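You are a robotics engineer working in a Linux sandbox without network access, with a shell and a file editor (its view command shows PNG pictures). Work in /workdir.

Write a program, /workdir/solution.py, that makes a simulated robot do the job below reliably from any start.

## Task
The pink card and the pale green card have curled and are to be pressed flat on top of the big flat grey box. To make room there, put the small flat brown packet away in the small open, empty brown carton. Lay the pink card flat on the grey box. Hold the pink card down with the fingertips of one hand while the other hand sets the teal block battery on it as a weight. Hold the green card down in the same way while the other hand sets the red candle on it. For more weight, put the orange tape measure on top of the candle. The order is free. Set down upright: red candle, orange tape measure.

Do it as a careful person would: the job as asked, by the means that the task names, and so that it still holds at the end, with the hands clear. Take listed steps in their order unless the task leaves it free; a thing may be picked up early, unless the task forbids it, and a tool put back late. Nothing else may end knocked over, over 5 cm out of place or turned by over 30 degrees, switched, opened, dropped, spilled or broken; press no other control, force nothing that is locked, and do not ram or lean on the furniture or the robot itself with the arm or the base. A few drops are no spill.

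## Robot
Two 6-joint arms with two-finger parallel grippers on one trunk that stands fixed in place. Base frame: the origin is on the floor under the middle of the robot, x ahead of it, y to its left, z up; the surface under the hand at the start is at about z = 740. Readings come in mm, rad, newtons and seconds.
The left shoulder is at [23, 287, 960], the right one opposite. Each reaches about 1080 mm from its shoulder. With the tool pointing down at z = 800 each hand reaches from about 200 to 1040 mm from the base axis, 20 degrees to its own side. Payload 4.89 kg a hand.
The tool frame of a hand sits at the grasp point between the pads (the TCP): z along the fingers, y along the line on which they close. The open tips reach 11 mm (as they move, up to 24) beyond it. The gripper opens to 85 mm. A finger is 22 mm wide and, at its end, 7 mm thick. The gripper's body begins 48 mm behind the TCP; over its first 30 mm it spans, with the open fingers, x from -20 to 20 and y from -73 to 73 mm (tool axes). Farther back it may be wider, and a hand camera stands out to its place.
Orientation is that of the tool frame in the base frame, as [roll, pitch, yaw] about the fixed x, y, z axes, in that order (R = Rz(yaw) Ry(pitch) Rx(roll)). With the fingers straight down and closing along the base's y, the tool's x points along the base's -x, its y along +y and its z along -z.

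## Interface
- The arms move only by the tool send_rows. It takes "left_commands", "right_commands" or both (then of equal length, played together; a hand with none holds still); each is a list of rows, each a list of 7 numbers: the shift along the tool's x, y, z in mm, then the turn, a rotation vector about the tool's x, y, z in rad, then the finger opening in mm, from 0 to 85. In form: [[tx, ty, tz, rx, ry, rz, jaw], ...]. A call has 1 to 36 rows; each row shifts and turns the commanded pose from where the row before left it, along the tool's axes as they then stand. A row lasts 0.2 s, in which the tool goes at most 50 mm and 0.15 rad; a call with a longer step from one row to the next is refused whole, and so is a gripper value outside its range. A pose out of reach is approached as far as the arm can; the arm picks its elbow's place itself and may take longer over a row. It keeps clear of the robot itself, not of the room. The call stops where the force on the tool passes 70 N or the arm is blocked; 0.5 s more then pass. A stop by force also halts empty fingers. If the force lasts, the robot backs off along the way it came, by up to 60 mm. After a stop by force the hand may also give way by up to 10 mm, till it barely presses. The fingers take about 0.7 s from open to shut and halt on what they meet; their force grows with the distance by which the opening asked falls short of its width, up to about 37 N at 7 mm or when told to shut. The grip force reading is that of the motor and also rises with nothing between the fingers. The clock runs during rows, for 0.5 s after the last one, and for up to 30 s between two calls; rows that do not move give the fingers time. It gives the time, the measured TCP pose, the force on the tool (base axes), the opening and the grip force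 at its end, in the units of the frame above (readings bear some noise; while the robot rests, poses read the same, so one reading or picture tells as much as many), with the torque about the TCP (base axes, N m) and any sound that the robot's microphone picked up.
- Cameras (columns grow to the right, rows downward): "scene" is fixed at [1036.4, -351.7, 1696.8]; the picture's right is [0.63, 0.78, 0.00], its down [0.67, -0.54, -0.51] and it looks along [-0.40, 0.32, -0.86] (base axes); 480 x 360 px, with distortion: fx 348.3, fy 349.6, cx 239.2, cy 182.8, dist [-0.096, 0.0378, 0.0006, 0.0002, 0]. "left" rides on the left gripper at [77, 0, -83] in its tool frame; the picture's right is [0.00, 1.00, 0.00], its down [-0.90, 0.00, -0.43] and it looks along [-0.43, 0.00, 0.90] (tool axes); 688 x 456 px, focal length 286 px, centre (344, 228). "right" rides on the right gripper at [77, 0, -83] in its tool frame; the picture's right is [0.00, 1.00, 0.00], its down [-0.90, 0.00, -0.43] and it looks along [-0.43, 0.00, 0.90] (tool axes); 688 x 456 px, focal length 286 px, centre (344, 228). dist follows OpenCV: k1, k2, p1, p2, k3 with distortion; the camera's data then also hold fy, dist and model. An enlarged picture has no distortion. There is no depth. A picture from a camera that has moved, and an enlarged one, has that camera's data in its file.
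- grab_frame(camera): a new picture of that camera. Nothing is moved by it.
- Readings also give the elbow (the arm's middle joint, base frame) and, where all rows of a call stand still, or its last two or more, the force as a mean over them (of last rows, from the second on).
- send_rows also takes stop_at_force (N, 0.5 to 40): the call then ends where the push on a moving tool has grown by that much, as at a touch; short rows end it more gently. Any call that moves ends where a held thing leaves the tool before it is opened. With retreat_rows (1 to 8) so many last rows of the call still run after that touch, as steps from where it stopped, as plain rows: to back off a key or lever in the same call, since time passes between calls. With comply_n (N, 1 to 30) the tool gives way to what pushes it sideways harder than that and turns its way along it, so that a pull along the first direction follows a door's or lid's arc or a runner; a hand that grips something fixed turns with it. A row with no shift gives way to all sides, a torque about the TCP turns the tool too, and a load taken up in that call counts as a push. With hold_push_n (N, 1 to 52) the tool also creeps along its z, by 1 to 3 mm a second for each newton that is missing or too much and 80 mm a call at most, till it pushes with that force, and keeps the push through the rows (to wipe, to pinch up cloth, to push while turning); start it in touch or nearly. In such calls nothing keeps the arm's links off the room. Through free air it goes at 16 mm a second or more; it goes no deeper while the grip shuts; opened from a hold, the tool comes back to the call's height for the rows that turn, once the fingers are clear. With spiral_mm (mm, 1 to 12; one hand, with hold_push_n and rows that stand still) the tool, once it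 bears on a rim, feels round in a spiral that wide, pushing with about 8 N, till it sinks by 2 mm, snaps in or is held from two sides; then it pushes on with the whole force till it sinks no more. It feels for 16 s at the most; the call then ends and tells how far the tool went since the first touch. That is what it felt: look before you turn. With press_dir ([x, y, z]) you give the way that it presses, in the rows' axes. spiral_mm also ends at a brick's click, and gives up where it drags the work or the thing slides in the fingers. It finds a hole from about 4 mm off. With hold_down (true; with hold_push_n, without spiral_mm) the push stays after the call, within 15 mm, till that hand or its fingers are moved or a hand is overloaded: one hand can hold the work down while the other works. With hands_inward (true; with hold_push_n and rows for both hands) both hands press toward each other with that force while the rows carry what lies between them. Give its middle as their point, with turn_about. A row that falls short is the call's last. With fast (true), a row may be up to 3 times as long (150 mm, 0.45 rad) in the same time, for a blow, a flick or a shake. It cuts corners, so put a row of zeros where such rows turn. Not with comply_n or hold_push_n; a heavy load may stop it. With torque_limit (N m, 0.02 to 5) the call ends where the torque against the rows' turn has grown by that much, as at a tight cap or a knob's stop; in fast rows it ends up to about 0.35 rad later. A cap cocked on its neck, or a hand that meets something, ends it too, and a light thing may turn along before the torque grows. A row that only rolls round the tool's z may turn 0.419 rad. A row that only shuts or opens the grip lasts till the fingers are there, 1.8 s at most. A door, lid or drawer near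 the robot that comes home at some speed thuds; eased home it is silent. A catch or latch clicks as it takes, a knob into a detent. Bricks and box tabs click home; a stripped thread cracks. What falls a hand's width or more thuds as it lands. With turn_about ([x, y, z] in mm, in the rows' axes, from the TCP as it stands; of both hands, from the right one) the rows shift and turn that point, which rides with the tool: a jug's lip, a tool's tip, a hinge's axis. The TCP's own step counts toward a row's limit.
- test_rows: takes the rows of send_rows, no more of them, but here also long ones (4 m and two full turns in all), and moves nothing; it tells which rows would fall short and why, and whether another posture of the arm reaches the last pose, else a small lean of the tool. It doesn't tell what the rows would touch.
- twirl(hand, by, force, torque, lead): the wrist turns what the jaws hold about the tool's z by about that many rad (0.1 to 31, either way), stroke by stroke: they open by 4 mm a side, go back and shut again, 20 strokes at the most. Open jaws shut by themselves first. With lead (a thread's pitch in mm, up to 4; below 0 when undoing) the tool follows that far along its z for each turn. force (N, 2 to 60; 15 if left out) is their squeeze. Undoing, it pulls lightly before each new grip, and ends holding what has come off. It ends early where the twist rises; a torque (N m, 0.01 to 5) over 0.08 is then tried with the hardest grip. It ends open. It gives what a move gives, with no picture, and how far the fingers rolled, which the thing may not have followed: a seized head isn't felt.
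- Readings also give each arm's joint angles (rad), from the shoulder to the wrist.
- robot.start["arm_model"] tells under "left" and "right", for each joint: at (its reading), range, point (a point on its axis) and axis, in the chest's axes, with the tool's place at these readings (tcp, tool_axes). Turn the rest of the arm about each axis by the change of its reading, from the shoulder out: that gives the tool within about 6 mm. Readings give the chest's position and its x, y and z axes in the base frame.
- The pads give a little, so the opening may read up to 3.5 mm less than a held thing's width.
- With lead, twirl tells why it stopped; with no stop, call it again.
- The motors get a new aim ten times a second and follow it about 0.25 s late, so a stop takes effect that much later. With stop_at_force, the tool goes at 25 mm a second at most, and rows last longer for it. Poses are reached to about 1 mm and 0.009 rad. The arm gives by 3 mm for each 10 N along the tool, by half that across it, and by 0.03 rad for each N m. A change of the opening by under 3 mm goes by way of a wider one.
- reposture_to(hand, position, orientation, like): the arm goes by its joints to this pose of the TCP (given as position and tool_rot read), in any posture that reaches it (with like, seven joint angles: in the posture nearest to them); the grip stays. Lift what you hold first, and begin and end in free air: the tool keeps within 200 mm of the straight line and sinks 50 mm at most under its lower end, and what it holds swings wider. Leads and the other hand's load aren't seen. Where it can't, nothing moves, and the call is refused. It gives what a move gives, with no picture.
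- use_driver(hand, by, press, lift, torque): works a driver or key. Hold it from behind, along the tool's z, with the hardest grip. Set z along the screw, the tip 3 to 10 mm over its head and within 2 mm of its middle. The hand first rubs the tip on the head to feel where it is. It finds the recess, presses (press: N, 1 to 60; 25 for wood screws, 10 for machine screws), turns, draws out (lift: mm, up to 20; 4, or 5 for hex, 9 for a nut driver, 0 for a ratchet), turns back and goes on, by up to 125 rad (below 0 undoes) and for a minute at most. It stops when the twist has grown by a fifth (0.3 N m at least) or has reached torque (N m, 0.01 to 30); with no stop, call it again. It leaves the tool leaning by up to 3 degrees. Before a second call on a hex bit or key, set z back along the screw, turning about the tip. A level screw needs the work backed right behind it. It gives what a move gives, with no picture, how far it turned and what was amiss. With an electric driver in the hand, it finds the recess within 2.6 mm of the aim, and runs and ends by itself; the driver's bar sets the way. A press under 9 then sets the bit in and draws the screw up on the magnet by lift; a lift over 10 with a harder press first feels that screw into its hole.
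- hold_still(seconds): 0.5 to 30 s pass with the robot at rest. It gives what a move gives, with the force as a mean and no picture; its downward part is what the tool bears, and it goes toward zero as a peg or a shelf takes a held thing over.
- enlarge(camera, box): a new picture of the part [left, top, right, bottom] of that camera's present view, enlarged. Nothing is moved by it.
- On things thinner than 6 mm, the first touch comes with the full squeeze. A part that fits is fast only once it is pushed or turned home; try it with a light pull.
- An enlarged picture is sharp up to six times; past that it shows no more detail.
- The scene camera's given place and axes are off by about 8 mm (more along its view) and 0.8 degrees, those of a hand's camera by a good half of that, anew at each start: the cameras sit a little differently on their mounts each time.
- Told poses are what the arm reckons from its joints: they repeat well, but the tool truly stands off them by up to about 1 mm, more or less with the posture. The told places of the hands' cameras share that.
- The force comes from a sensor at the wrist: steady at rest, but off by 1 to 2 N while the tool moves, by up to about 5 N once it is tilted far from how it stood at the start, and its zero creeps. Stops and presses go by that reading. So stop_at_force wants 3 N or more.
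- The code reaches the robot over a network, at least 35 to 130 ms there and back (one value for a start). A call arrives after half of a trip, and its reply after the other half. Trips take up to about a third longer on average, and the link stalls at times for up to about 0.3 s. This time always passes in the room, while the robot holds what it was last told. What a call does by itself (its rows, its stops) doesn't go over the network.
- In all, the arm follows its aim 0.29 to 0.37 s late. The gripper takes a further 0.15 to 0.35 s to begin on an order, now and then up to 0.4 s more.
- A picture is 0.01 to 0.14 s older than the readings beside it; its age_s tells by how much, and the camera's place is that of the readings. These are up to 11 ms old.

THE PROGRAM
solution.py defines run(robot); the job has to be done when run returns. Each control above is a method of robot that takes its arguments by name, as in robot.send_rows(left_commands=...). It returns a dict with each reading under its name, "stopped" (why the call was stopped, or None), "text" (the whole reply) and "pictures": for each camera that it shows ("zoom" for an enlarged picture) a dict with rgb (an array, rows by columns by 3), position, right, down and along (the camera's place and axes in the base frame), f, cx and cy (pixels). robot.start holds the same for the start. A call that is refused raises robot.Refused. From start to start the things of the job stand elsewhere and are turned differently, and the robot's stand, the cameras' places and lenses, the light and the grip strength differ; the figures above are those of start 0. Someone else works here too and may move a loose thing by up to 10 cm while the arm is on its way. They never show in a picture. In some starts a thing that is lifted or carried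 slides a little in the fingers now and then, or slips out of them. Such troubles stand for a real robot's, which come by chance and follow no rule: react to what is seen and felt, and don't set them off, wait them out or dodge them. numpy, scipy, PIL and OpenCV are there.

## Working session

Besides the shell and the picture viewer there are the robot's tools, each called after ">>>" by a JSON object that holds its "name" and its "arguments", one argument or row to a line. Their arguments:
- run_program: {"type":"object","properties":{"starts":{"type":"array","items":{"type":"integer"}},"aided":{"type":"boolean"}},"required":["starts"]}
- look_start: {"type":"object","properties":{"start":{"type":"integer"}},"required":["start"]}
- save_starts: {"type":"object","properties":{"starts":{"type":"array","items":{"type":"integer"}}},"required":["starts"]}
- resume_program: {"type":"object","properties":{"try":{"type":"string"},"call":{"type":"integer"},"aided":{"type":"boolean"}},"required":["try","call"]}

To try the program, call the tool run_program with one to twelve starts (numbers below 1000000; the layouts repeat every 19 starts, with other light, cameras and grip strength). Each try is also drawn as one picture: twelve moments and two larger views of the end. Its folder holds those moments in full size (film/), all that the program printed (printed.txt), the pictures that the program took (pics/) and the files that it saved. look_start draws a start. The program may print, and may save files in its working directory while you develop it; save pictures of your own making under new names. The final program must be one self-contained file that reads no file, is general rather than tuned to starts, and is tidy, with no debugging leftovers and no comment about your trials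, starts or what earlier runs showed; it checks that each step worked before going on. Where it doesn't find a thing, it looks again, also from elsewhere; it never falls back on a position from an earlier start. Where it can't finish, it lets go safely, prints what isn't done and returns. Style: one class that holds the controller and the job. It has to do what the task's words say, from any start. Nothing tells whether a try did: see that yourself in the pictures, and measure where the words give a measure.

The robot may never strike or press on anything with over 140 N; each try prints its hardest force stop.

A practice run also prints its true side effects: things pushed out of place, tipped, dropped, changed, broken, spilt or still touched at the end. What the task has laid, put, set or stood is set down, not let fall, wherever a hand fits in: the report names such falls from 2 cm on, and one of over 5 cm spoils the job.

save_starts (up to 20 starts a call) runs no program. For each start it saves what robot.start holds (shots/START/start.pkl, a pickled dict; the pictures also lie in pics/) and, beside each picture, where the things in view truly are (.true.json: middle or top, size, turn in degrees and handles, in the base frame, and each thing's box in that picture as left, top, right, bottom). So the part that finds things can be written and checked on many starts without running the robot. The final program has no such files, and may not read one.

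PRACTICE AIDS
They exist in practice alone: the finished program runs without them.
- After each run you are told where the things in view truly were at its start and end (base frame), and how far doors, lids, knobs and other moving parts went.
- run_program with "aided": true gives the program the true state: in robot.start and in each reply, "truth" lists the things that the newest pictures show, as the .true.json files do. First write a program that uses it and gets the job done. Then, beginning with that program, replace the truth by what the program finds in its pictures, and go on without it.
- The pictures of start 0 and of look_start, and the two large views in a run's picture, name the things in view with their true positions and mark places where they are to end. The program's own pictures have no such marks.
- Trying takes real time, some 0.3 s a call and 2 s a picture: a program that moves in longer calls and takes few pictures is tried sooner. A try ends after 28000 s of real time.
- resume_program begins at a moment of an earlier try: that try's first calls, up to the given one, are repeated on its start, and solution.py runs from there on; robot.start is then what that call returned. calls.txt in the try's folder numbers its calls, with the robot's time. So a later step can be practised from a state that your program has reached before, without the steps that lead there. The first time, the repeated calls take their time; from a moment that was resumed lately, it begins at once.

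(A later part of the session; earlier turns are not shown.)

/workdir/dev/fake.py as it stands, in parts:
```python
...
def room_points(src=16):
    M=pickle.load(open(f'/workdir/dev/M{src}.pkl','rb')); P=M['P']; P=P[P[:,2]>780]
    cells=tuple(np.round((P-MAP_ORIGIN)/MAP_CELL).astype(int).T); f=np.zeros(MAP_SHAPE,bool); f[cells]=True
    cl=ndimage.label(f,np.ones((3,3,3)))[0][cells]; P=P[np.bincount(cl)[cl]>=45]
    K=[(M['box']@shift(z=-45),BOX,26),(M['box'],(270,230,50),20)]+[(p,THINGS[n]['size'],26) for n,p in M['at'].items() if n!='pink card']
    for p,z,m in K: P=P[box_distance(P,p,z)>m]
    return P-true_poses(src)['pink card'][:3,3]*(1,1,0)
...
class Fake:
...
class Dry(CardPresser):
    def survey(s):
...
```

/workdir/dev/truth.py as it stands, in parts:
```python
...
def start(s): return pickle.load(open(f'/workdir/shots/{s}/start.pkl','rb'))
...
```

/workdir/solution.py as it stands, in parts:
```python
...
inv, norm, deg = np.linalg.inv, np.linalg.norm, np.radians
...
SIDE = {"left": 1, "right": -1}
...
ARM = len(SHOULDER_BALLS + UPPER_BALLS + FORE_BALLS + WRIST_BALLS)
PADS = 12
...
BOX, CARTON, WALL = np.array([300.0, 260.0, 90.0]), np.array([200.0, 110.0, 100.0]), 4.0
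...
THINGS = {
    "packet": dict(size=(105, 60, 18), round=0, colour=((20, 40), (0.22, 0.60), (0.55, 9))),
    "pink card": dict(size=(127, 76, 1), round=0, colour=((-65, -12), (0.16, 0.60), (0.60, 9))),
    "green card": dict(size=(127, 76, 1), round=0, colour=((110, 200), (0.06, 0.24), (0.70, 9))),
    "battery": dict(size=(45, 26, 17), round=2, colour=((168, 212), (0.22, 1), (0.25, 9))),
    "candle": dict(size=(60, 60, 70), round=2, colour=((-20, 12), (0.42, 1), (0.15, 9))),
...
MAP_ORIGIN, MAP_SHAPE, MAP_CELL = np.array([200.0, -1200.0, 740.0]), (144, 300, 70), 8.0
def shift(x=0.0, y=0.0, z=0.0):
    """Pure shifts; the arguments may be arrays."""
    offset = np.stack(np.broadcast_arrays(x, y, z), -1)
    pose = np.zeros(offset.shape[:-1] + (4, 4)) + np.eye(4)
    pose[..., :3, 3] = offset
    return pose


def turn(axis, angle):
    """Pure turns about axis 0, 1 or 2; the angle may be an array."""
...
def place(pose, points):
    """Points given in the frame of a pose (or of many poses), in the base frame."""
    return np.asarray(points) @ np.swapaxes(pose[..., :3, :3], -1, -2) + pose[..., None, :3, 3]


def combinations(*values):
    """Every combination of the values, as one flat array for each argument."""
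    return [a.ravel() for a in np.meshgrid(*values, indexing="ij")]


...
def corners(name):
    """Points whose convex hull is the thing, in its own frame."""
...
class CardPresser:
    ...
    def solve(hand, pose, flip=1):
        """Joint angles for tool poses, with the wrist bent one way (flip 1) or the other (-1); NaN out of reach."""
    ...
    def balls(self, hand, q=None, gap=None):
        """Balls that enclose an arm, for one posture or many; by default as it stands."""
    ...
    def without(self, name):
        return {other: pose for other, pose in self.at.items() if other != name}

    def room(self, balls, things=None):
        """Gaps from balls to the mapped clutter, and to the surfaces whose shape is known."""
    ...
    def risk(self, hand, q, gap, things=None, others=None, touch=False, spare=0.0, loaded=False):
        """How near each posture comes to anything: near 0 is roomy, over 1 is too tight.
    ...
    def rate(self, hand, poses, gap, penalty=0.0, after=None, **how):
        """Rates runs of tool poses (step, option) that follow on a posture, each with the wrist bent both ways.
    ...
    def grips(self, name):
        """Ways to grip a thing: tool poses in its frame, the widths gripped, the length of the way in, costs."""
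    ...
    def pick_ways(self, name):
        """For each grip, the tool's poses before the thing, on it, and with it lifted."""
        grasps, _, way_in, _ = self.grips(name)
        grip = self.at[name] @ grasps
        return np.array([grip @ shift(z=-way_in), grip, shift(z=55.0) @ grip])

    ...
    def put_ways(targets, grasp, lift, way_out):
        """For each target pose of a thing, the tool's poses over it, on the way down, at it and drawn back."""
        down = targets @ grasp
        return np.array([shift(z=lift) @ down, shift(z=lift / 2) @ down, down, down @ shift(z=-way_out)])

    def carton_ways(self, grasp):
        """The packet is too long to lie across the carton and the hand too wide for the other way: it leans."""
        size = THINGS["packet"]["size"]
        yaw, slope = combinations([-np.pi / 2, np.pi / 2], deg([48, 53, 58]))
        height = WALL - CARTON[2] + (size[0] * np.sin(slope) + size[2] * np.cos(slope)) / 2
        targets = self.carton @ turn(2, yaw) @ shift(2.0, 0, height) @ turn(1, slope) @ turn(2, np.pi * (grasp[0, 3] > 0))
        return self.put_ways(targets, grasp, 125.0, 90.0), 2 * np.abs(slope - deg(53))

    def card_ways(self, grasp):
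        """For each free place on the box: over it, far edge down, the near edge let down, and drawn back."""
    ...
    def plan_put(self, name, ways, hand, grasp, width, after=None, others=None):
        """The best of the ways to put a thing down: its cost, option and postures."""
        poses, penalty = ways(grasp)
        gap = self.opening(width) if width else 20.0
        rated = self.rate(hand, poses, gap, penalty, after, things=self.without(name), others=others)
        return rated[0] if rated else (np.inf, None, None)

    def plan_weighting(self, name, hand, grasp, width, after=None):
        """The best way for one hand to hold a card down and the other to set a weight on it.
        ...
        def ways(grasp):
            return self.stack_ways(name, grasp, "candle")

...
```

```bash
cd /workdir/dev && cat > why.py <<'E'
from fake import *
def why(c,hand,pose,gap,things=None,touch=False):
    out=[]
    for f in (1,-1):
        q=c.solve(hand,pose,f)
        if not np.isfinite(q).all(): out.append('unreach'); continue
        low,high=c.limits[hand].T
        b=c.balls(hand,q,gap); m=b[7:-PADS if touch else None]; cl,kn=c.room(m,things)
        size=np.clip(m[:,3],4,45); t1=(2+size/5-cl)/(6+size/3); t2=(size/4-2.5-kn)/(.6+size/4)
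        out.append('q%s slack %.2f risk %.2f clutter#%d %.0f known#%d %.0f'%(q,np.minimum(q-low,high-q).min(),c.risk(hand,q[None],gap,things,touch=touch)[0],t1.argmax()+7-ARM,cl[t1.argmax()],t2.argmax()+7-ARM,kn[t2.argmax()]))
    return ' | '.join(out)
def setup(n):
    r=Fake(n); c=Dry(r); c.n=n; c.survey(); return c
E
python3 - <<'E'
from why import *
c=setup(0)
G,W,_,pen=c.grips('packet'); ways=c.pick_ways('packet')
for i in range(len(G)):
    print(i,G[i][:3,3],why(c,'right',ways[1,i],85,c.without('packet')).split('|')[0])
    if i in (1,4,5):
        P,_=c.carton_ways(G[i])
        for k in range(6): print('    ',P[2,k][:3,3],P[2,k][:3,2],why(c,'right',P[2,k],85,c.without('packet')).split('|')[0])
E
```

```text
0 [37.46  0.   14.47] q[ 0.56  0.89  1.51  3.17  2.02 -2.72] slack 0.33 risk 0.33 clutter#-5 36 known#-5 51 
1 [36.26  0.   15.43] q[ 0.53  0.84  1.47  2.92  1.93 -2.67] slack 0.38 risk 0.04 clutter#-5 82 known#24 11 
     [ 599.2  -410.    826.31] [-0.14 -0.   -0.99] q[-0.22  0.42  1.91  2.19  1.6   2.93] slack 0.13 risk 1.81 clutter#-5 -1 known#3 13 
     [ 602.5  -410.    829.59] [-0.22 -0.   -0.97] q[-0.21  0.45  1.82  2.06  1.62  2.94] slack 0.12 risk 1.92 clutter#-5 -3 known#3 27 
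     [ 605.87 -410.    832.22] [-0.31 -0.   -0.95] q[-0.2   0.49  1.74  1.93  1.63  2.95] slack 0.10 risk 2.05 clutter#-5 -4 known#3 40 
     [ 620.8  -410.    826.31] [ 0.14  0.   -0.99] q[-0.24  0.39  2.06  2.58  1.54 -0.24] slack 0.80 risk 75.54 clutter#-5 2 known#6 -17 
     [ 617.5  -410.    829.59] [ 0.22  0.   -0.97] q[-0.25  0.37  2.13  2.72  1.52 -0.24] slack 0.73 risk 149.86 clutter#-5 12 known#6 -20 
     [ 614.13 -410.    832.22] [ 0.31  0.   -0.95] q[-0.26  0.35  2.2   2.86  1.49 -0.25] slack 0.66 risk 18.54 clutter#-5 28 known#3 -25 
2 [34.87  0.   15.73] q[ 0.5   0.81  1.39  2.66  1.84 -2.65] slack 0.41 risk 0.01 clutter#-4 124 known#24 12 
3 [-34.87   0.    15.73] unreach 
4 [-35.59   0.    15.66] unreach 
     [ 599.83 -410.    825.97] [-0.22  0.   -0.97] q[-0.21  0.45  1.84  2.07  1.62 -0.21] slack 1.03 risk 112.22 clutter#-5 -2 known#7 -27 
     [ 603.09 -410.    829.19] [-0.31  0.   -0.95] q[-0.2   0.49  1.75  1.94  1.63 -0.19] slack 1.11 risk 32.19 clutter#-5 -4 known#7 -19 
     [ 606.42 -410.    831.77] [-0.39  0.   -0.92] q[-0.19  0.54  1.66  1.81  1.65 -0.18] slack 1.20 risk 7.37 clutter#-5 -12 known#7 -9 
     [ 620.17 -410.    825.97] [ 0.22 -0.   -0.97] q[-0.25  0.38  2.13  2.72  1.52  2.9 ] slack 0.15 risk 4.82 clutter#-5 10 known#3 -10 
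     [ 616.91 -410.    829.19] [ 0.31 -0.   -0.95] q[-0.26  0.37  2.19  2.86  1.49  2.89] slack 0.16 risk 14.94 clutter#-5 26 known#3 -23 
     [ 613.58 -410.    831.77] [ 0.39 -0.   -0.92] q[-0.27  0.37  2.26  3.01  1.46  2.89] slack 0.17 risk 46.01 clutter#-5 43 known#3 -36 
5 [-36.26   0.    15.43] unreach 
     [ 599.2  -410.    826.31] [-0.14  0.   -0.99] q[-0.22  0.42  1.91  2.19  1.6  -0.22] slack 0.95 risk 26.42 clutter#-5 -1 known#7 -17 
     [ 602.5  -410.    829.59] [-0.22  0.   -0.97] q[-0.21  0.45  1.82  2.06  1.62 -0.2 ] slack 1.04 risk 63.40 clutter#-5 -3 known#7 -23 
     [ 605.87 -410.    832.22] [-0.31  0.   -0.95] q[-0.2   0.49  1.74  1.93  1.63 -0.19] slack 1.12 risk 19.99 clutter#-5 -4 known#7 -16 
     [ 620.8  -410.    826.31] [ 0.14 -0.   -0.99] q[-0.24  0.39  2.06  2.58  1.54  2.91] slack 0.15 risk 2.15 clutter#-5 2 known#3 1 
     [ 617.5  -410.    829.59] [ 0.22 -0.   -0.97] q[-0.25  0.37  2.13  2.72  1.52  2.9 ] slack 0.16 risk 5.75 clutter#-5 12 known#3 -12 
     [ 614.13 -410.    832.22] [ 0.31 -0.   -0.95] q[-0.26  0.35  2.2   2.86  1.49  2.89] slack 0.16 risk 17.61 clutter#-5 28 known#3 -25 
6 [-37.46   0.    14.47] unreach 
7 [-37.46   0.    14.47] unreach 
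8 [-36.26   0.    15.43] unreach 
9 [-34.87   0.    15.73] unreach 
10 [34.87 -0.   15.73] q[0.5  0.81 1.39 2.66 1.84 0.49] slack 1.13 risk 0.01 clutter#-4 124 known#7 46 
11 [35.59 -0.   15.66] q[0.52 0.82 1.43 2.79 1.89 0.48] slack 1.08 risk 0.02 clutter#-5 104 known#7 38 
12 [36.26 -0.   15.43] q[0.53 0.84 1.47 2.92 1.93 0.47] slack 1.03 risk 0.04 clutter#-5 82 known#7 30 
13 [37.46 -0.   14.47] q[0.56 0.89 1.51 3.17 2.02 0.42] slack 0.94 risk 0.34 clutter#-5 36 known#7 16 
```

```bash
cd /workdir && cat > dev/ed.py <<'E'
class Ed:
    def __init__(s,p='/workdir/solution.py'): s.p=p; s.s=open(p).read()
    def rep(s,a,b):
        assert s.s.count(a)==1,(a,s.s.count(a)); s.s=s.s.replace(a,b)
    def between(s,a,b,new):
        assert s.s.count(a)==1,(a,s.s.count(a)); i=s.s.index(a); j=s.s.index(b,i+1); s.s=s.s[:i]+new+s.s[j:]
    def method(s,name,new):
        import re
        m=re.search(r'(    @staticmethod\n)?    def %s\(.*?\n\n(?=    (def |@|# ---)|\ndef run)'%name,s.s,re.S); s.s=s.s[:m.start()]+new.strip('\n')+('\n\n' if new.strip() else '')+s.s[m.end():]
    def save(s): open(s.p,'w').write(s.s); compile(s.s,s.p,'exec')
E
cd dev && python3 - <<'E'
from ed import *
e=Ed()
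e.method('carton_ways','''
    def carton_ways(self, grasp):
        """The packet is too long to lie across the carton and the hand too wide for the other way: it leans."""
        yaw, slope, lean, along = combinations(deg([-90, 90]), deg([48, 53, 58]), deg(np.arange(-24, 25, 8)), [-24, 0, 24])
        targets = shift(along) @ turn(1, lean) @ turn(2, yaw) @ shift(2) @ turn(1, slope) @ turn(2, np.pi * (grasp[0, 3] > 0))
        lowest = place(targets, corners("packet"))[..., 2].min(1)
        targets = self.carton @ shift(z=WALL - CARTON[2] - lowest) @ targets
        return self.put_ways(targets, grasp, 125.0, 90.0), 2 * np.abs(slope - deg(53)) + np.abs(lean) + np.abs(along) / 200
''')
e.save()
E
(OMP_NUM_THREADS=1 timeout 500 python3 fake.py 0 1 2 & OMP_NUM_THREADS=1 timeout 500 python3 fake.py 8 13 14; wait)
```

```text
there is no clear way to move the pink card
there is no clear way to move the pink card
8 cpu 1 rt 71 (71, 'tin', 'left', 48, 70) L(t30 y101 cu) L(t23 y180)
0 cpu 4 rt 228 (22, 'arms', '', 0, 217) R(t30 y-3 cu) R(t36 y-143) L(t85 y-30 F) REPOSTURE L(t66 y-18 F) L(t15 y-55) REPOSTURE R(t30 y14) L(t15 y-166) R(t30 y16) L(t45 y-123) R(t30 y17) R(t15 y72) R(t15 y87)
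13 cpu 4 rt 249 (22, 'sewing', 'left', 31, 159) R(t30 y96 cu) R(t33 y-136) L(t85 y-30 F) REPOSTURE L(t66 y-9 F) L(t0 y0) REPOSTURE R(t45 y-7) L(t0 y0) L(t45 y112 cu) R(t45 y66 cu) L(t45 y-54 cu) R(t30 y-74 cu) R(t30 y36 cu)
there is no clear way to move the pink card
there is no clear way to move the pink card
14 cpu 1 rt 76 (75, 'tower', 'right', 19, 52) R(t30 y-81 cu) R(t24 y-162)
1 cpu 3 rt 201 (7, 'sewing', 'left', 43, 109) L(t40 y3 cu) L(t27 y-120) R(t86 y-45) R(t66 y-72) L(t0 y0) R(t45 y126) L(t0 y0) R(t0 y0) L(t45 y3) R(t0 y0) R(t0 y0) R(t0 y0)
2 cpu 3 rt 223 (16, 'sewing', 'left', 41, 123) L(t40 y90 cu) L(t27 y-120) L(t85 y-30 F) REPOSTURE L(t66 y-15 F) L(t15 y-90) REPOSTURE R(t30 y2) L(t15 y-163) R(t15 y82 cu) L(t45 y-120) R(t15 y90 cu) R(t15 y-24) R(t15 y-15)
```

```bash
cd /workdir/dev && (OMP_NUM_THREADS=1 timeout 500 python3 fake.py 3 4 5 6 7 9 10 > o1.txt & OMP_NUM_THREADS=1 timeout 500 python3 fake.py 11 12 15 16 17 18 > o2.txt; wait; cat o1.txt o2.txt); python3 - <<'E'
from why import *
for n,h in ((8,'right'),(14,'left')):
    c=setup(n)
    G,W,_,pen=c.grips('pink card'); ways=c.pick_ways('pink card')
    for i in range(0,len(G),2):
        print(i,np.degrees(np.arctan2(*ways[1,i][1::-1,2])).round(),why(c,h,ways[0,i],26,c.without('pink card'),True).replace('clutter','c').replace('known','k'))
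E
```

```text
3 cpu 5 rt 244 (13, 'sewing', 'left', 31, 161) L(t30 y83 cu) L(t33 y-136) L(t85 y-30 F) REPOSTURE L(t66 y-7 F) L(t0 y0) REPOSTURE R(t45 y-20) L(t0 y0) R(t30 y49) L(t30 y-127) R(t30 y63) R(t0 y0) R(t0 y0)
4 cpu 4 rt 224 (4, 'sewing', 'left', 40, 110) L(t40 y-2 cu) L(t27 y-120) R(t86 y-45) R(t66 y-77) L(t0 y0) R(t45 y121) L(t0 y0) R(t30 y74 cu) L(t30 y-152) R(t30 y-7 cu) R(t0 y0) R(t0 y0)
there is no clear way to move the tape measure
there is no clear way to move the tape measure
5 cpu 4 rt 197 (5, 'sewing', 'left', 43, 119) R(t30 y-3 cu) R(t33 y-136) L(t85 y-30 F) REPOSTURE L(t66 y-33 F) L(t15 y11) REPOSTURE R(t45 y104) L(t15 y-31) R(t15 y131) L(t30 y-48) R(t15 y152)
6 cpu 4 rt 207 (24, 'arms', '', 0, 195) R(t30 y-4 cu) R(t33 y-136) L(t85 y-30 F) REPOSTURE L(t66 y-19 F) L(t15 y-76) REPOSTURE R(t30 y43) L(t15 y-152) R(t0 y0) L(t45 y-139) R(t0 y0) R(t15 y-92 cu) R(t15 y-64 cu)
7 cpu 4 rt 228 (-13, 'arms', '', 0, 216) L(t40 y80 cu) L(t27 y-120) L(t85 y-30 F) REPOSTURE L(t66 y-40 F) L(t15 y-90) REPOSTURE R(t45 y112) L(t15 y-23) R(t15 y67) L(t45 y-160) R(t15 y50) R(t0 y0) R(t0 y0)
9 cpu 4 rt 226 (26, 'sewing', 'left', 31, 128) R(t30 y89 cu) R(t36 y-143) L(t85 y-30 F) REPOSTURE L(t66 y14 F) L(t15 y-90) REPOSTURE R(t30 y16) L(t15 y-134) L(t15 y142 cu) R(t45 y74) L(t15 y-86 cu) R(tnan y0) R(t0 y0)
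10 cpu 4 rt 225 (17, 'sewing', 'left', 31, 132) L(t30 y103 cu) L(t33 y-136) L(t85 y-30 F) REPOSTURE L(t66 y-17 F) L(t15 y-90) REPOSTURE R(t30 y75) L(t15 y-135) L(t30 y61 cu) R(t30 y58) L(t30 y-87 cu) R(t15 y-111 cu) R(t15 y-32 cu)
there is no clear way to move the candle
there is no clear way to move the candle
11 cpu 3 rt 172 (31, 'tin', 'left', 54, 80) R(t30 y86 cu) R(t33 y-136) L(t85 y-30 F) REPOSTURE L(t66 y11 F) L(t0 y0) REPOSTURE R(t45 y13) L(t0 y0)
there is no clear way to move the candle
there is no clear way to move the candle
12 cpu 3 rt 145 (16, 'sewing', 'left', 41, 115) R(t30 y6 cu) R(t33 y-136) L(t85 y-30 F) REPOSTURE L(t66 y-9 F) L(t15 y-90) REPOSTURE R(t30 y8) L(t15 y-157)
there is no clear way to move the candle
there is no clear way to move the candle
15 cpu 3 rt 145 (16, 'sewing', 'left', 41, 114) R(t30 y-10 cu) R(t33 y-136) L(t85 y-30 F) REPOSTURE L(t66 y-25 F) L(t15 y-90) REPOSTURE R(t30 y7) L(t15 y-173)
16 cpu 4 rt 214 (9, 'sewing', 'left', 31, 125) R(t30 y87 cu) R(t18 y180) R(t86 y-45) R(t66 y-48) L(t15 y-90) R(t30 y45) L(t15 y-165) R(t0 y0) L(t60 y42 cu) R(t0 y0) L(t15 y-174) L(t15 y-138)
17 cpu 4 rt 206 (16, 'sewing', 'left', 41, 112) R(t30 y-87 cu) R(t33 y-136) L(t85 y-30 F) REPOSTURE L(t66 y-27 F) L(t15 y-90) REPOSTURE R(t30 y125) L(t15 y-25) R(t30 y135) L(t30 y-57) R(t30 y103) R(t0 y0) R(t0 y0)
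18 cpu 4 rt 219 (7, 'sewing', 'left', 51, 194) R(t30 y-1 cu) R(t33 y-136) L(t85 y-30 F) REPOSTURE L(t66 y-1 F) L(t15 y-84) REPOSTURE R(t30 y16) L(t15 y-149) R(t15 y23) L(t30 y-151) R(t15 y14) R(t0 y0) R(t0 y0)
0 0.0 q[ 1.35  1.21  1.28  3.61  2.9  -1.14] slack 0.07 risk 4279.13 c#-5 102 k#-14 -90 | q[ 1.35  1.08  0.97  0.03 -2.9   2.  ] slack 0.07 risk 1425.91 c#12 46 k#-14 -77
2 15.0 q[ 1.3   1.15  1.48  4.    2.6  -1.37] slack 0.37 risk 4471.77 c#13 41 k#-14 -91 | q[ 1.3   0.85  1.42  0.5  -2.6   1.77] slack 0.37 risk 19.43 c#13 41 k#-14 -26
4 30.0 q[ 1.21  1.1   1.69  4.24  2.25 -1.44] slack 0.52 risk 1123.82 c#13 38 k#-2 -74 | q[ 1.21  0.72  1.7   0.74 -2.25  1.7 ] slack 0.71 risk 1.16 c#13 38 k#-14 7
6 45.0 q[ 1.07  1.07  1.84  4.41  1.85 -1.46] slack 0.35 risk 70.17 c#12 38 k#-2 -42 | q[ 1.07  0.64  1.9   0.89 -1.85  1.68] slack 0.97 risk 0.21 c#12 38 k#-14 28
8 60.0 q[ 0.89  1.08  1.9   4.51  1.42 -1.47] slack 0.25 risk 28.28 c#-5 38 k#-2 -31 | q[ 0.89  0.61  1.99  0.98 -1.42  1.67] slack 0.87 risk 0.29 c#-5 37 k#-14 49
10 80.0 q[ 0.68  1.12  1.83  4.52  0.86 -1.45] slack 0.25 risk 80.06 c#-5 -46 k#-2 -43 | q[ 0.68  0.65  1.96  1.03 -0.86  1.69] slack 0.91 risk 15.27 c#-5 -46 k#7 27
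12 0.0 q[ 1.36  1.29  1.05  3.44  2.91 -1.11] slack 0.06 risk 2943.10 c#-5 93 k#-14 -86 | q[ 1.36  1.26  0.6  -0.19 -2.91  2.03] slack 0.06 risk 2732.74 c#0 116 k#-14 -85
14 -15.0 q[1.37 1.15 0.92 1.51 3.02 0.54] slack -0.06 risk 1589.50 c#-5 118 k#-14 -79 | unreach
16 -30.0 unreach | unreach
18 -45.0 unreach | unreach
20 -60.0 unreach | unreach
22 -80.0 unreach | unreach
0 0.0 q[1.44 1.35 0.89 3.12 2.97 2.24] slack -0.01 risk 369.10 c#-1 61 k#-13 -61 | unreach
2 15.0 q[ 1.44  1.4   0.33  0.81  2.98 -2.25] slack -0.01 risk 356.82 c#3 67 k#-13 -60 | unreach
4 30.0 unreach | unreach
6 45.0 unreach | unreach
8 60.0 unreach | unreach
10 80.0 unreach | unreach
12 0.0 q[1.43 1.24 1.14 3.31 2.97 2.21] slack 0.00 risk 340.25 c#-7 58 k#-13 -58 | q[ 1.43  1.32  0.5  -0.4  -2.97 -0.93] slack 0.00 risk 335.36 c#3 69 k#-14 -58
14 -15.0 q[1.4  1.21 1.31 3.85 2.7  1.81] slack 0.27 risk 888.72 c#-7 51 k#-14 -70 | q[ 1.4   0.96  1.2   0.35 -2.7  -1.33] slack 0.27 risk 107.41 c#3 81 k#-14 -47
16 -30.0 q[1.32 1.14 1.54 4.12 2.37 1.72] slack 0.60 risk 4155.20 c#-5 34 k#-14 -90 | q[ 1.32  0.8   1.54  0.64 -2.37 -1.42] slack 0.60 risk 5.01 c#0 54 k#-14 -10
18 -45.0 q[1.2  1.1  1.71 4.31 1.99 1.69] slack 0.45 risk 1916.60 c#-5 -2 k#-2 -81 | q[ 1.2   0.7   1.76  0.82 -1.99 -1.45] slack 0.98 risk 0.77 c#-5 47 k#-14 12
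20 -60.0 q[1.05 1.1  1.81 4.43 1.57 1.68] slack 0.33 risk 30.03 c#-5 -46 k#-2 -31 | q[ 1.05  0.65  1.89  0.93 -1.57 -1.47] slack 0.97 risk 0.96 c#3 13 k#-14 23
22 -80.0 q[0.83 1.13 1.78 4.47 1.01 1.69] slack 0.29 risk 82.38 c#-3 -43 k#-2 -43 | q[ 0.83  0.67  1.9   1.   -1.01 -1.45] slack 0.96 risk 14.40 c#3 -38 k#-14 57/workdir/dev/fake.py:67: RuntimeWarning: invalid value encountered in arccos
  s.robot.log.append('%s(t%.0f y%.0f%s%s)'%(r[0][0].upper(),np.degrees(np.arccos(-z[2])),np.degrees(np.arctan2(z[1],z[0])) if z[2]>-.999 else 0,' F' if r[2][0,4]<0 else '',' cu' if T[2,0]>.1 else ''))
```

```bash
cd /workdir/dev && python3 - <<'E'
from why import *
for n,h in ((8,'right'),(14,'left')):
    c=setup(n); c.at.pop('packet')
    G,W,_,pen=c.grips('pink card'); ways=c.pick_ways('pink card')
    R=c.rate(h,ways,26,pen,things=c.without('pink card'),touch=True)
    print([(round(a,2),int(i)) for a,i,q in R])
    for a,i,q in R[:2]: print(c.plan_put('pink card',c.card_ways,h,G[i],0,q[-1])[:2])
    for i in ((6,7) if n==8 else (18,19)):
        for k in range(3): print(i,why(c,h,ways[k,i],26,c.without('pink card'),True).split('|')[1])
for n in (11,12,15):
    c=setup(n); c.at.pop('packet')
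    G,W,_,pen=c.grips('candle'); ways=c.pick_ways('candle')
    for h in SIDE:
        R=c.rate(h,ways,85,pen,things=c.without('candle'))
        print(n,h,len(R),[(round(a,2),np.degrees(np.arccos(-G[i][2,2])).round(),round(c.plan_weighting('candle',h,G[i],60,q[-1])[0],2)) for a,i,q in R[:8]])
E
```

```text
[]
6  q[ 1.07  0.64  1.9   0.89 -1.85  1.68] slack 0.97 risk 0.21 clutter#12 38 known#-14 28
6  q[ 1.05  0.69  1.79  0.84 -1.83  1.68] slack 1.08 risk 1.89 clutter#12 0 known#-14 14
6  q[ 1.05  0.59  1.77  0.72 -1.83  1.68] slack 1.09 risk 0.20 clutter#11 20 known#-14 40
7  q[ 1.07  0.64  1.9   0.89 -1.85 -1.46] slack 0.97 risk 0.21 clutter#21 38 known#-14 28
7  q[ 1.05  0.69  1.79  0.84 -1.83 -1.47] slack 1.08 risk 1.89 clutter#21 0 known#-14 14
7  q[ 1.05  0.59  1.77  0.72 -1.83 -1.47] slack 1.09 risk 0.20 clutter#19 20 known#-14 40
[]
18  q[ 1.2   0.7   1.76  0.82 -1.99 -1.45] slack 0.98 risk 0.77 clutter#-5 47 known#-14 12
18  q[ 1.17  0.75  1.66  0.77 -1.96 -1.46] slack 1.01 risk 3.29 clutter#20 15 known#-14 -5
18  q[ 1.17  0.66  1.64  0.66 -1.96 -1.46] slack 1.01 risk 0.33 clutter#19 25 known#-14 22
19  q[ 1.2   0.7   1.76  0.82 -1.99  1.69] slack 0.98 risk 2.30 clutter#7 -5 known#-14 12
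19  q[ 1.17  0.75  1.66  0.77 -1.96  1.69] slack 1.01 risk 3.29 clutter#7 17 known#-14 -5
19  q[ 1.17  0.66  1.64  0.66 -1.96  1.69] slack 1.01 risk 0.34 clutter#11 25 known#-14 22
11 left 0 []
11 right 1 [(np.float64(1.82), np.float64(45.0), inf)]
12 left 0 []
12 right 0 []
15 left 0 []
15 right 0 []
```

```bash
cd /workdir/dev && python3 - <<'E'
from why import *
for n in (11,12,15):
    c=setup(n); c.at.pop('packet')
    G,W,_,pen=c.grips('candle'); ways=c.pick_ways('candle')
    for h in SIDE:
      for f in (1,-1):
        q=c.solve(h,ways,f); low,high=c.limits[h].T
        ok=np.flatnonzero(np.isfinite(q).all((0,2))&(np.minimum(q-low,high-q).min((0,2))>0.05))
        if not len(ok): continue
        r=np.array([c.risk(h,s[ok],85,c.without('candle')) for s in q])
        for j in np.argsort(r.max(0))[:3]:
            i=ok[j]; k=r[:,j].argmax(); z=ways[1,i][:3,2]
            print(n,h,f,'t%.0f y%.0f'%(np.degrees(np.arccos(-z[2]-0+1e-9*0)),np.degrees(np.arctan2(z[1],z[0]))),'cu' if ways[1,i][2,0]>0 else '  ',k,why(c,h,ways[k,i],85,c.without('candle')).split('|')[f<0])
E
python3 - <<'E'
import cv2,numpy as np
I=[cv2.imread(f'/workdir/shots/{s}/pics/000_scene.png') for s in (12,14)]
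a=cv2.imread('/workdir/runs/003_start11/pics/'+sorted(x for x in __import__('os').listdir('/workdir/runs/003_start11/pics') if x.endswith('left.png'))[8])
cv2.imwrite('/workdir/dev/a.png',np.vstack([np.hstack([cv2.resize(i,(688,516)) for i in I]),np.hstack([a,a*0])]))
E
```

```text
11 left 1 t45 y118 cu 0 q[ 0.15  1.11  0.7   1.27  2.18 -0.76] slack 0.66 risk 2.36 clutter#19 -2 known#3 49 
11 left 1 t45 y98 cu 1 q[ 0.13  0.94  1.26  1.94  2.32 -1.2 ] slack 0.65 risk 2.71 clutter#-7 2 known#3 -2 
11 left 1 t30 y118 cu 1 q[ 0.04  0.92  1.17  1.81  2.02 -0.98] slack 0.95 risk 2.88 clutter#-6 -10 known#3 33 
11 left -1 t45 y58 cu 1  q[ 0.11  1.07  0.94 -0.72 -2.26  0.98] slack 0.43 risk 1.64 clutter#-8 16 known#3 4
11 left -1 t45 y58    1  q[ 0.11  1.07  0.94 -0.72 -2.26 -2.17] slack 0.43 risk 1.66 clutter#-8 16 known#3 4
11 left -1 t30 y58 cu 1  q[ 0.04  1.09  0.82 -0.95 -2.02  0.99] slack 0.21 risk 2.01 clutter#-8 0 known#3 32
11 right 1 t45 y38    1 q[0.72 1.52 0.29 2.6  1.61 0.04] slack 0.26 risk 0.48 clutter#4 27 known#3 25 
11 right 1 t45 y58 cu 1 q[0.65 1.5  0.33 2.59 1.32 2.88] slack 0.18 risk 1.61 clutter#5 27 known#3 4 
11 right 1 t45 y58    1 q[ 0.65  1.5   0.33  2.59  1.32 -0.26] slack 0.29 risk 1.63 clutter#4 27 known#3 4 
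12 left 1 t45 y100 cu 1 q[ 0.14  0.95  1.22  1.88  2.31 -1.14] slack 0.66 risk 1.35 clutter#-7 9 known#2 47 
12 left 1 t45 y100    1 q[0.14 0.95 1.22 1.88 2.31 2.  ] slack 0.66 risk 1.36 clutter#-7 9 known#2 47 
12 left 1 t45 y120 cu 0 q[ 0.15  1.14  0.63  1.21  2.15 -0.72] slack 0.60 risk 2.01 clutter#19 -1 known#3 78 
12 left -1 t45 y60 cu 1  q[ 0.13  1.1   0.89 -0.78 -2.28  1.04] slack 0.37 risk 1.45 clutter#3 5 known#2 62
12 left -1 t30 y60 cu 1  q[ 0.06  1.12  0.79 -0.99 -2.03  1.04] slack 0.17 risk 1.64 clutter#-8 3 known#2 102
12 left -1 t45 y40 cu 1  q[ 0.07  0.91  1.22 -0.39 -2.09  0.6 ] slack 0.76 risk 1.98 clutter#-6 -1 known#3 85
12 right 1 t45 y40    1 q[0.7  1.47 0.41 2.67 1.57 0.  ] slack 0.38 risk 1.71 clutter#3 18 known#-2 6 
12 right 1 t45 y60 cu 1 q[0.63 1.46 0.42 2.62 1.28 2.84] slack 0.21 risk 2.46 clutter#3 5 known#-2 -1 
12 right 1 t45 y60    1 q[ 0.63  1.46  0.42  2.62  1.28 -0.3 ] slack 0.38 risk 2.71 clutter#6 1 known#-2 -1 
15 left 1 t30 y111 cu 1 q[ 0.11  0.85  1.31  1.91  2.03 -1.03] slack 0.94 risk 1.77 clutter#14 2 known#3 83 
15 left 1 t30 y111    1 q[0.11 0.85 1.31 1.91 2.03 2.11] slack 0.94 risk 1.77 clutter#23 2 known#7 40 
15 left 1 t45 y91 cu 1 q[ 0.2   0.88  1.4   2.07  2.33 -1.27] slack 0.63 risk 3.10 clutter#5 -6 known#2 41 
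15 left -1 t30 y51 cu 1  q[ 0.1   1.    1.02 -0.83 -2.    0.93] slack 0.33 risk 2.54 clutter#20 -4 known#3 82
15 left -1 t30 y51    1  q[ 0.1   1.    1.02 -0.83 -2.   -2.22] slack 0.33 risk 2.54 clutter#13 -4 known#7 37
15 left -1 t15 y31 cu 1  q[-0.    1.    0.97 -0.95 -1.7   0.52] slack 0.20 risk 2.67 clutter#20 -2 known#3 117
15 right 1 t30 y91 cu 1 q[0.59 1.45 0.23 1.99 1.14 2.21] slack 0.20 risk 1.05 clutter#4 10 known#-12 74 
15 right 1 t30 y91    1 q[ 0.59  1.45  0.23  1.99  1.14 -0.93] slack 0.20 risk 1.05 clutter#5 10 known#7 24 
15 right 1 t30 y71 cu 1 q[0.62 1.33 0.52 2.29 1.28 2.59] slack 0.46 risk 1.36 clutter#14 2 known#3 75 
```

View /workdir/dev/a.png

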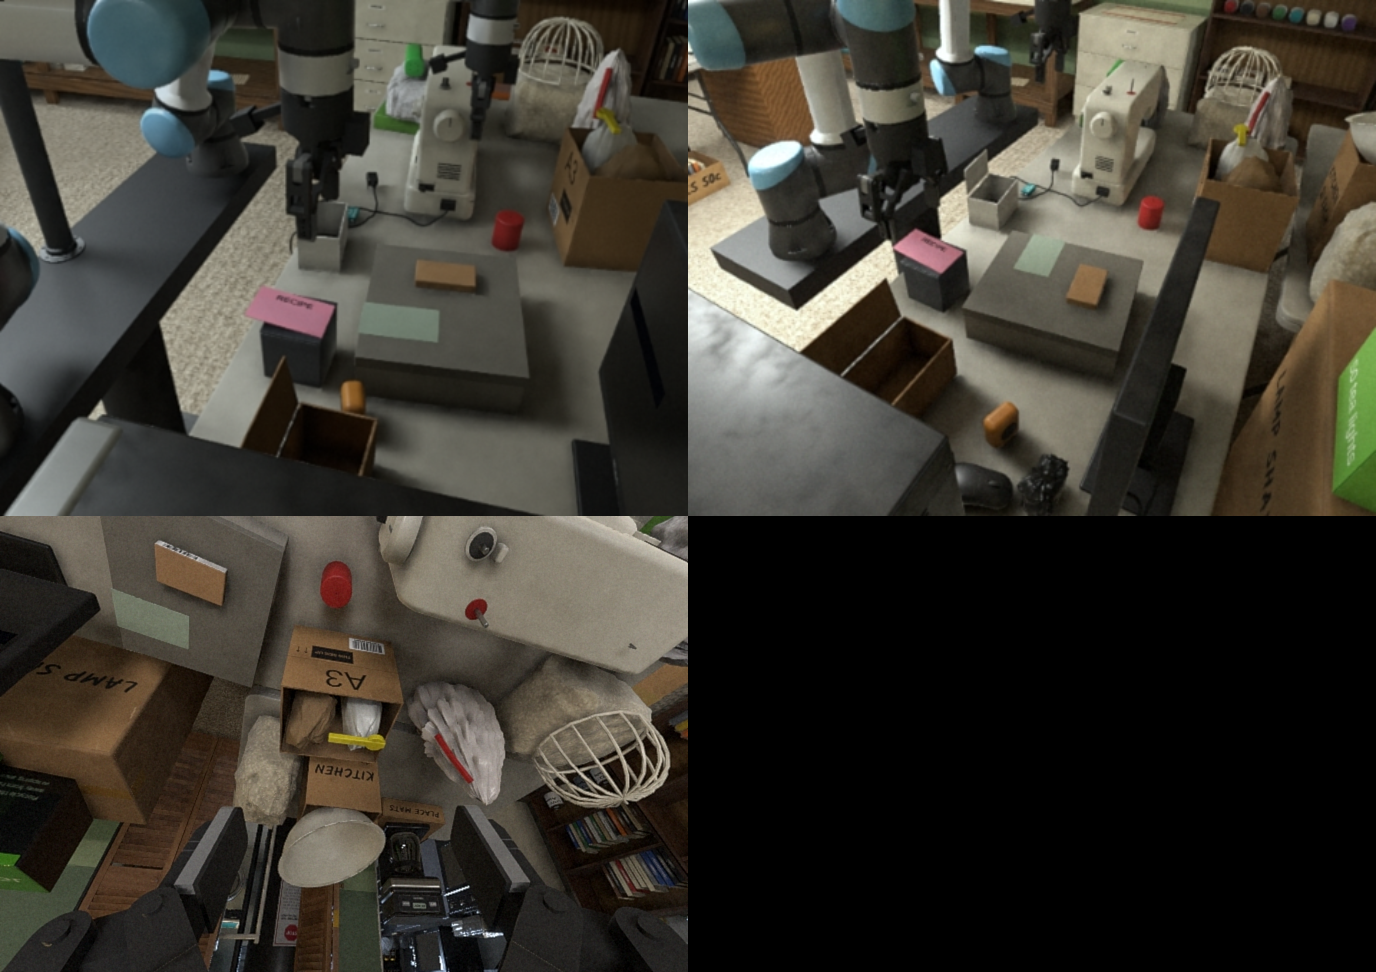

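```bash
cd /workdir/dev && python3 - <<'E'
from why import *
import fake
ims=[]
for src in (16,11,14,13):
    fake.ROOM=room_points(src); c=setup(12)
    H=(c.clutter==0).sum(2)*8.
    im=cv2.applyColorMap(np.clip(H/450*255,0,255).astype(np.uint8),cv2.COLORMAP_TURBO)[::-1,::-1]
    k=7; im=cv2.resize(im,None,fx=k,fy=k,interpolation=cv2.INTER_NEAREST)
    def rect(P,sz,col):
        Q=place(P,np.array([[1,1,0],[1,-1,0],[-1,-1,0],[-1,1,0]])*np.array(sz)/2)
        u=(299.5-(Q[:,1]-MAP_ORIGIN[1])/8)*k; v=(143.5-(Q[:,0]-MAP_ORIGIN[0])/8)*k
        cv2.polylines(im,[np.c_[u,v].round().astype(int)],True,col,1)
    for n,P in c.at.items(): rect(P,THINGS[n]['size'],(255,255,255))
    rect(c.box,BOX,(255,255,255)); rect(c.carton,CARTON,(255,255,255))
    for n,p,z in c.robot.obs: rect(p,z,(255,0,255))
    ims.append(im[45*k:130*k,70*k:180*k])
cv2.imwrite('b.png',np.vstack([np.hstack(ims[i:i+2]) for i in (0,2)]))
E
```

```text
(no output)
```

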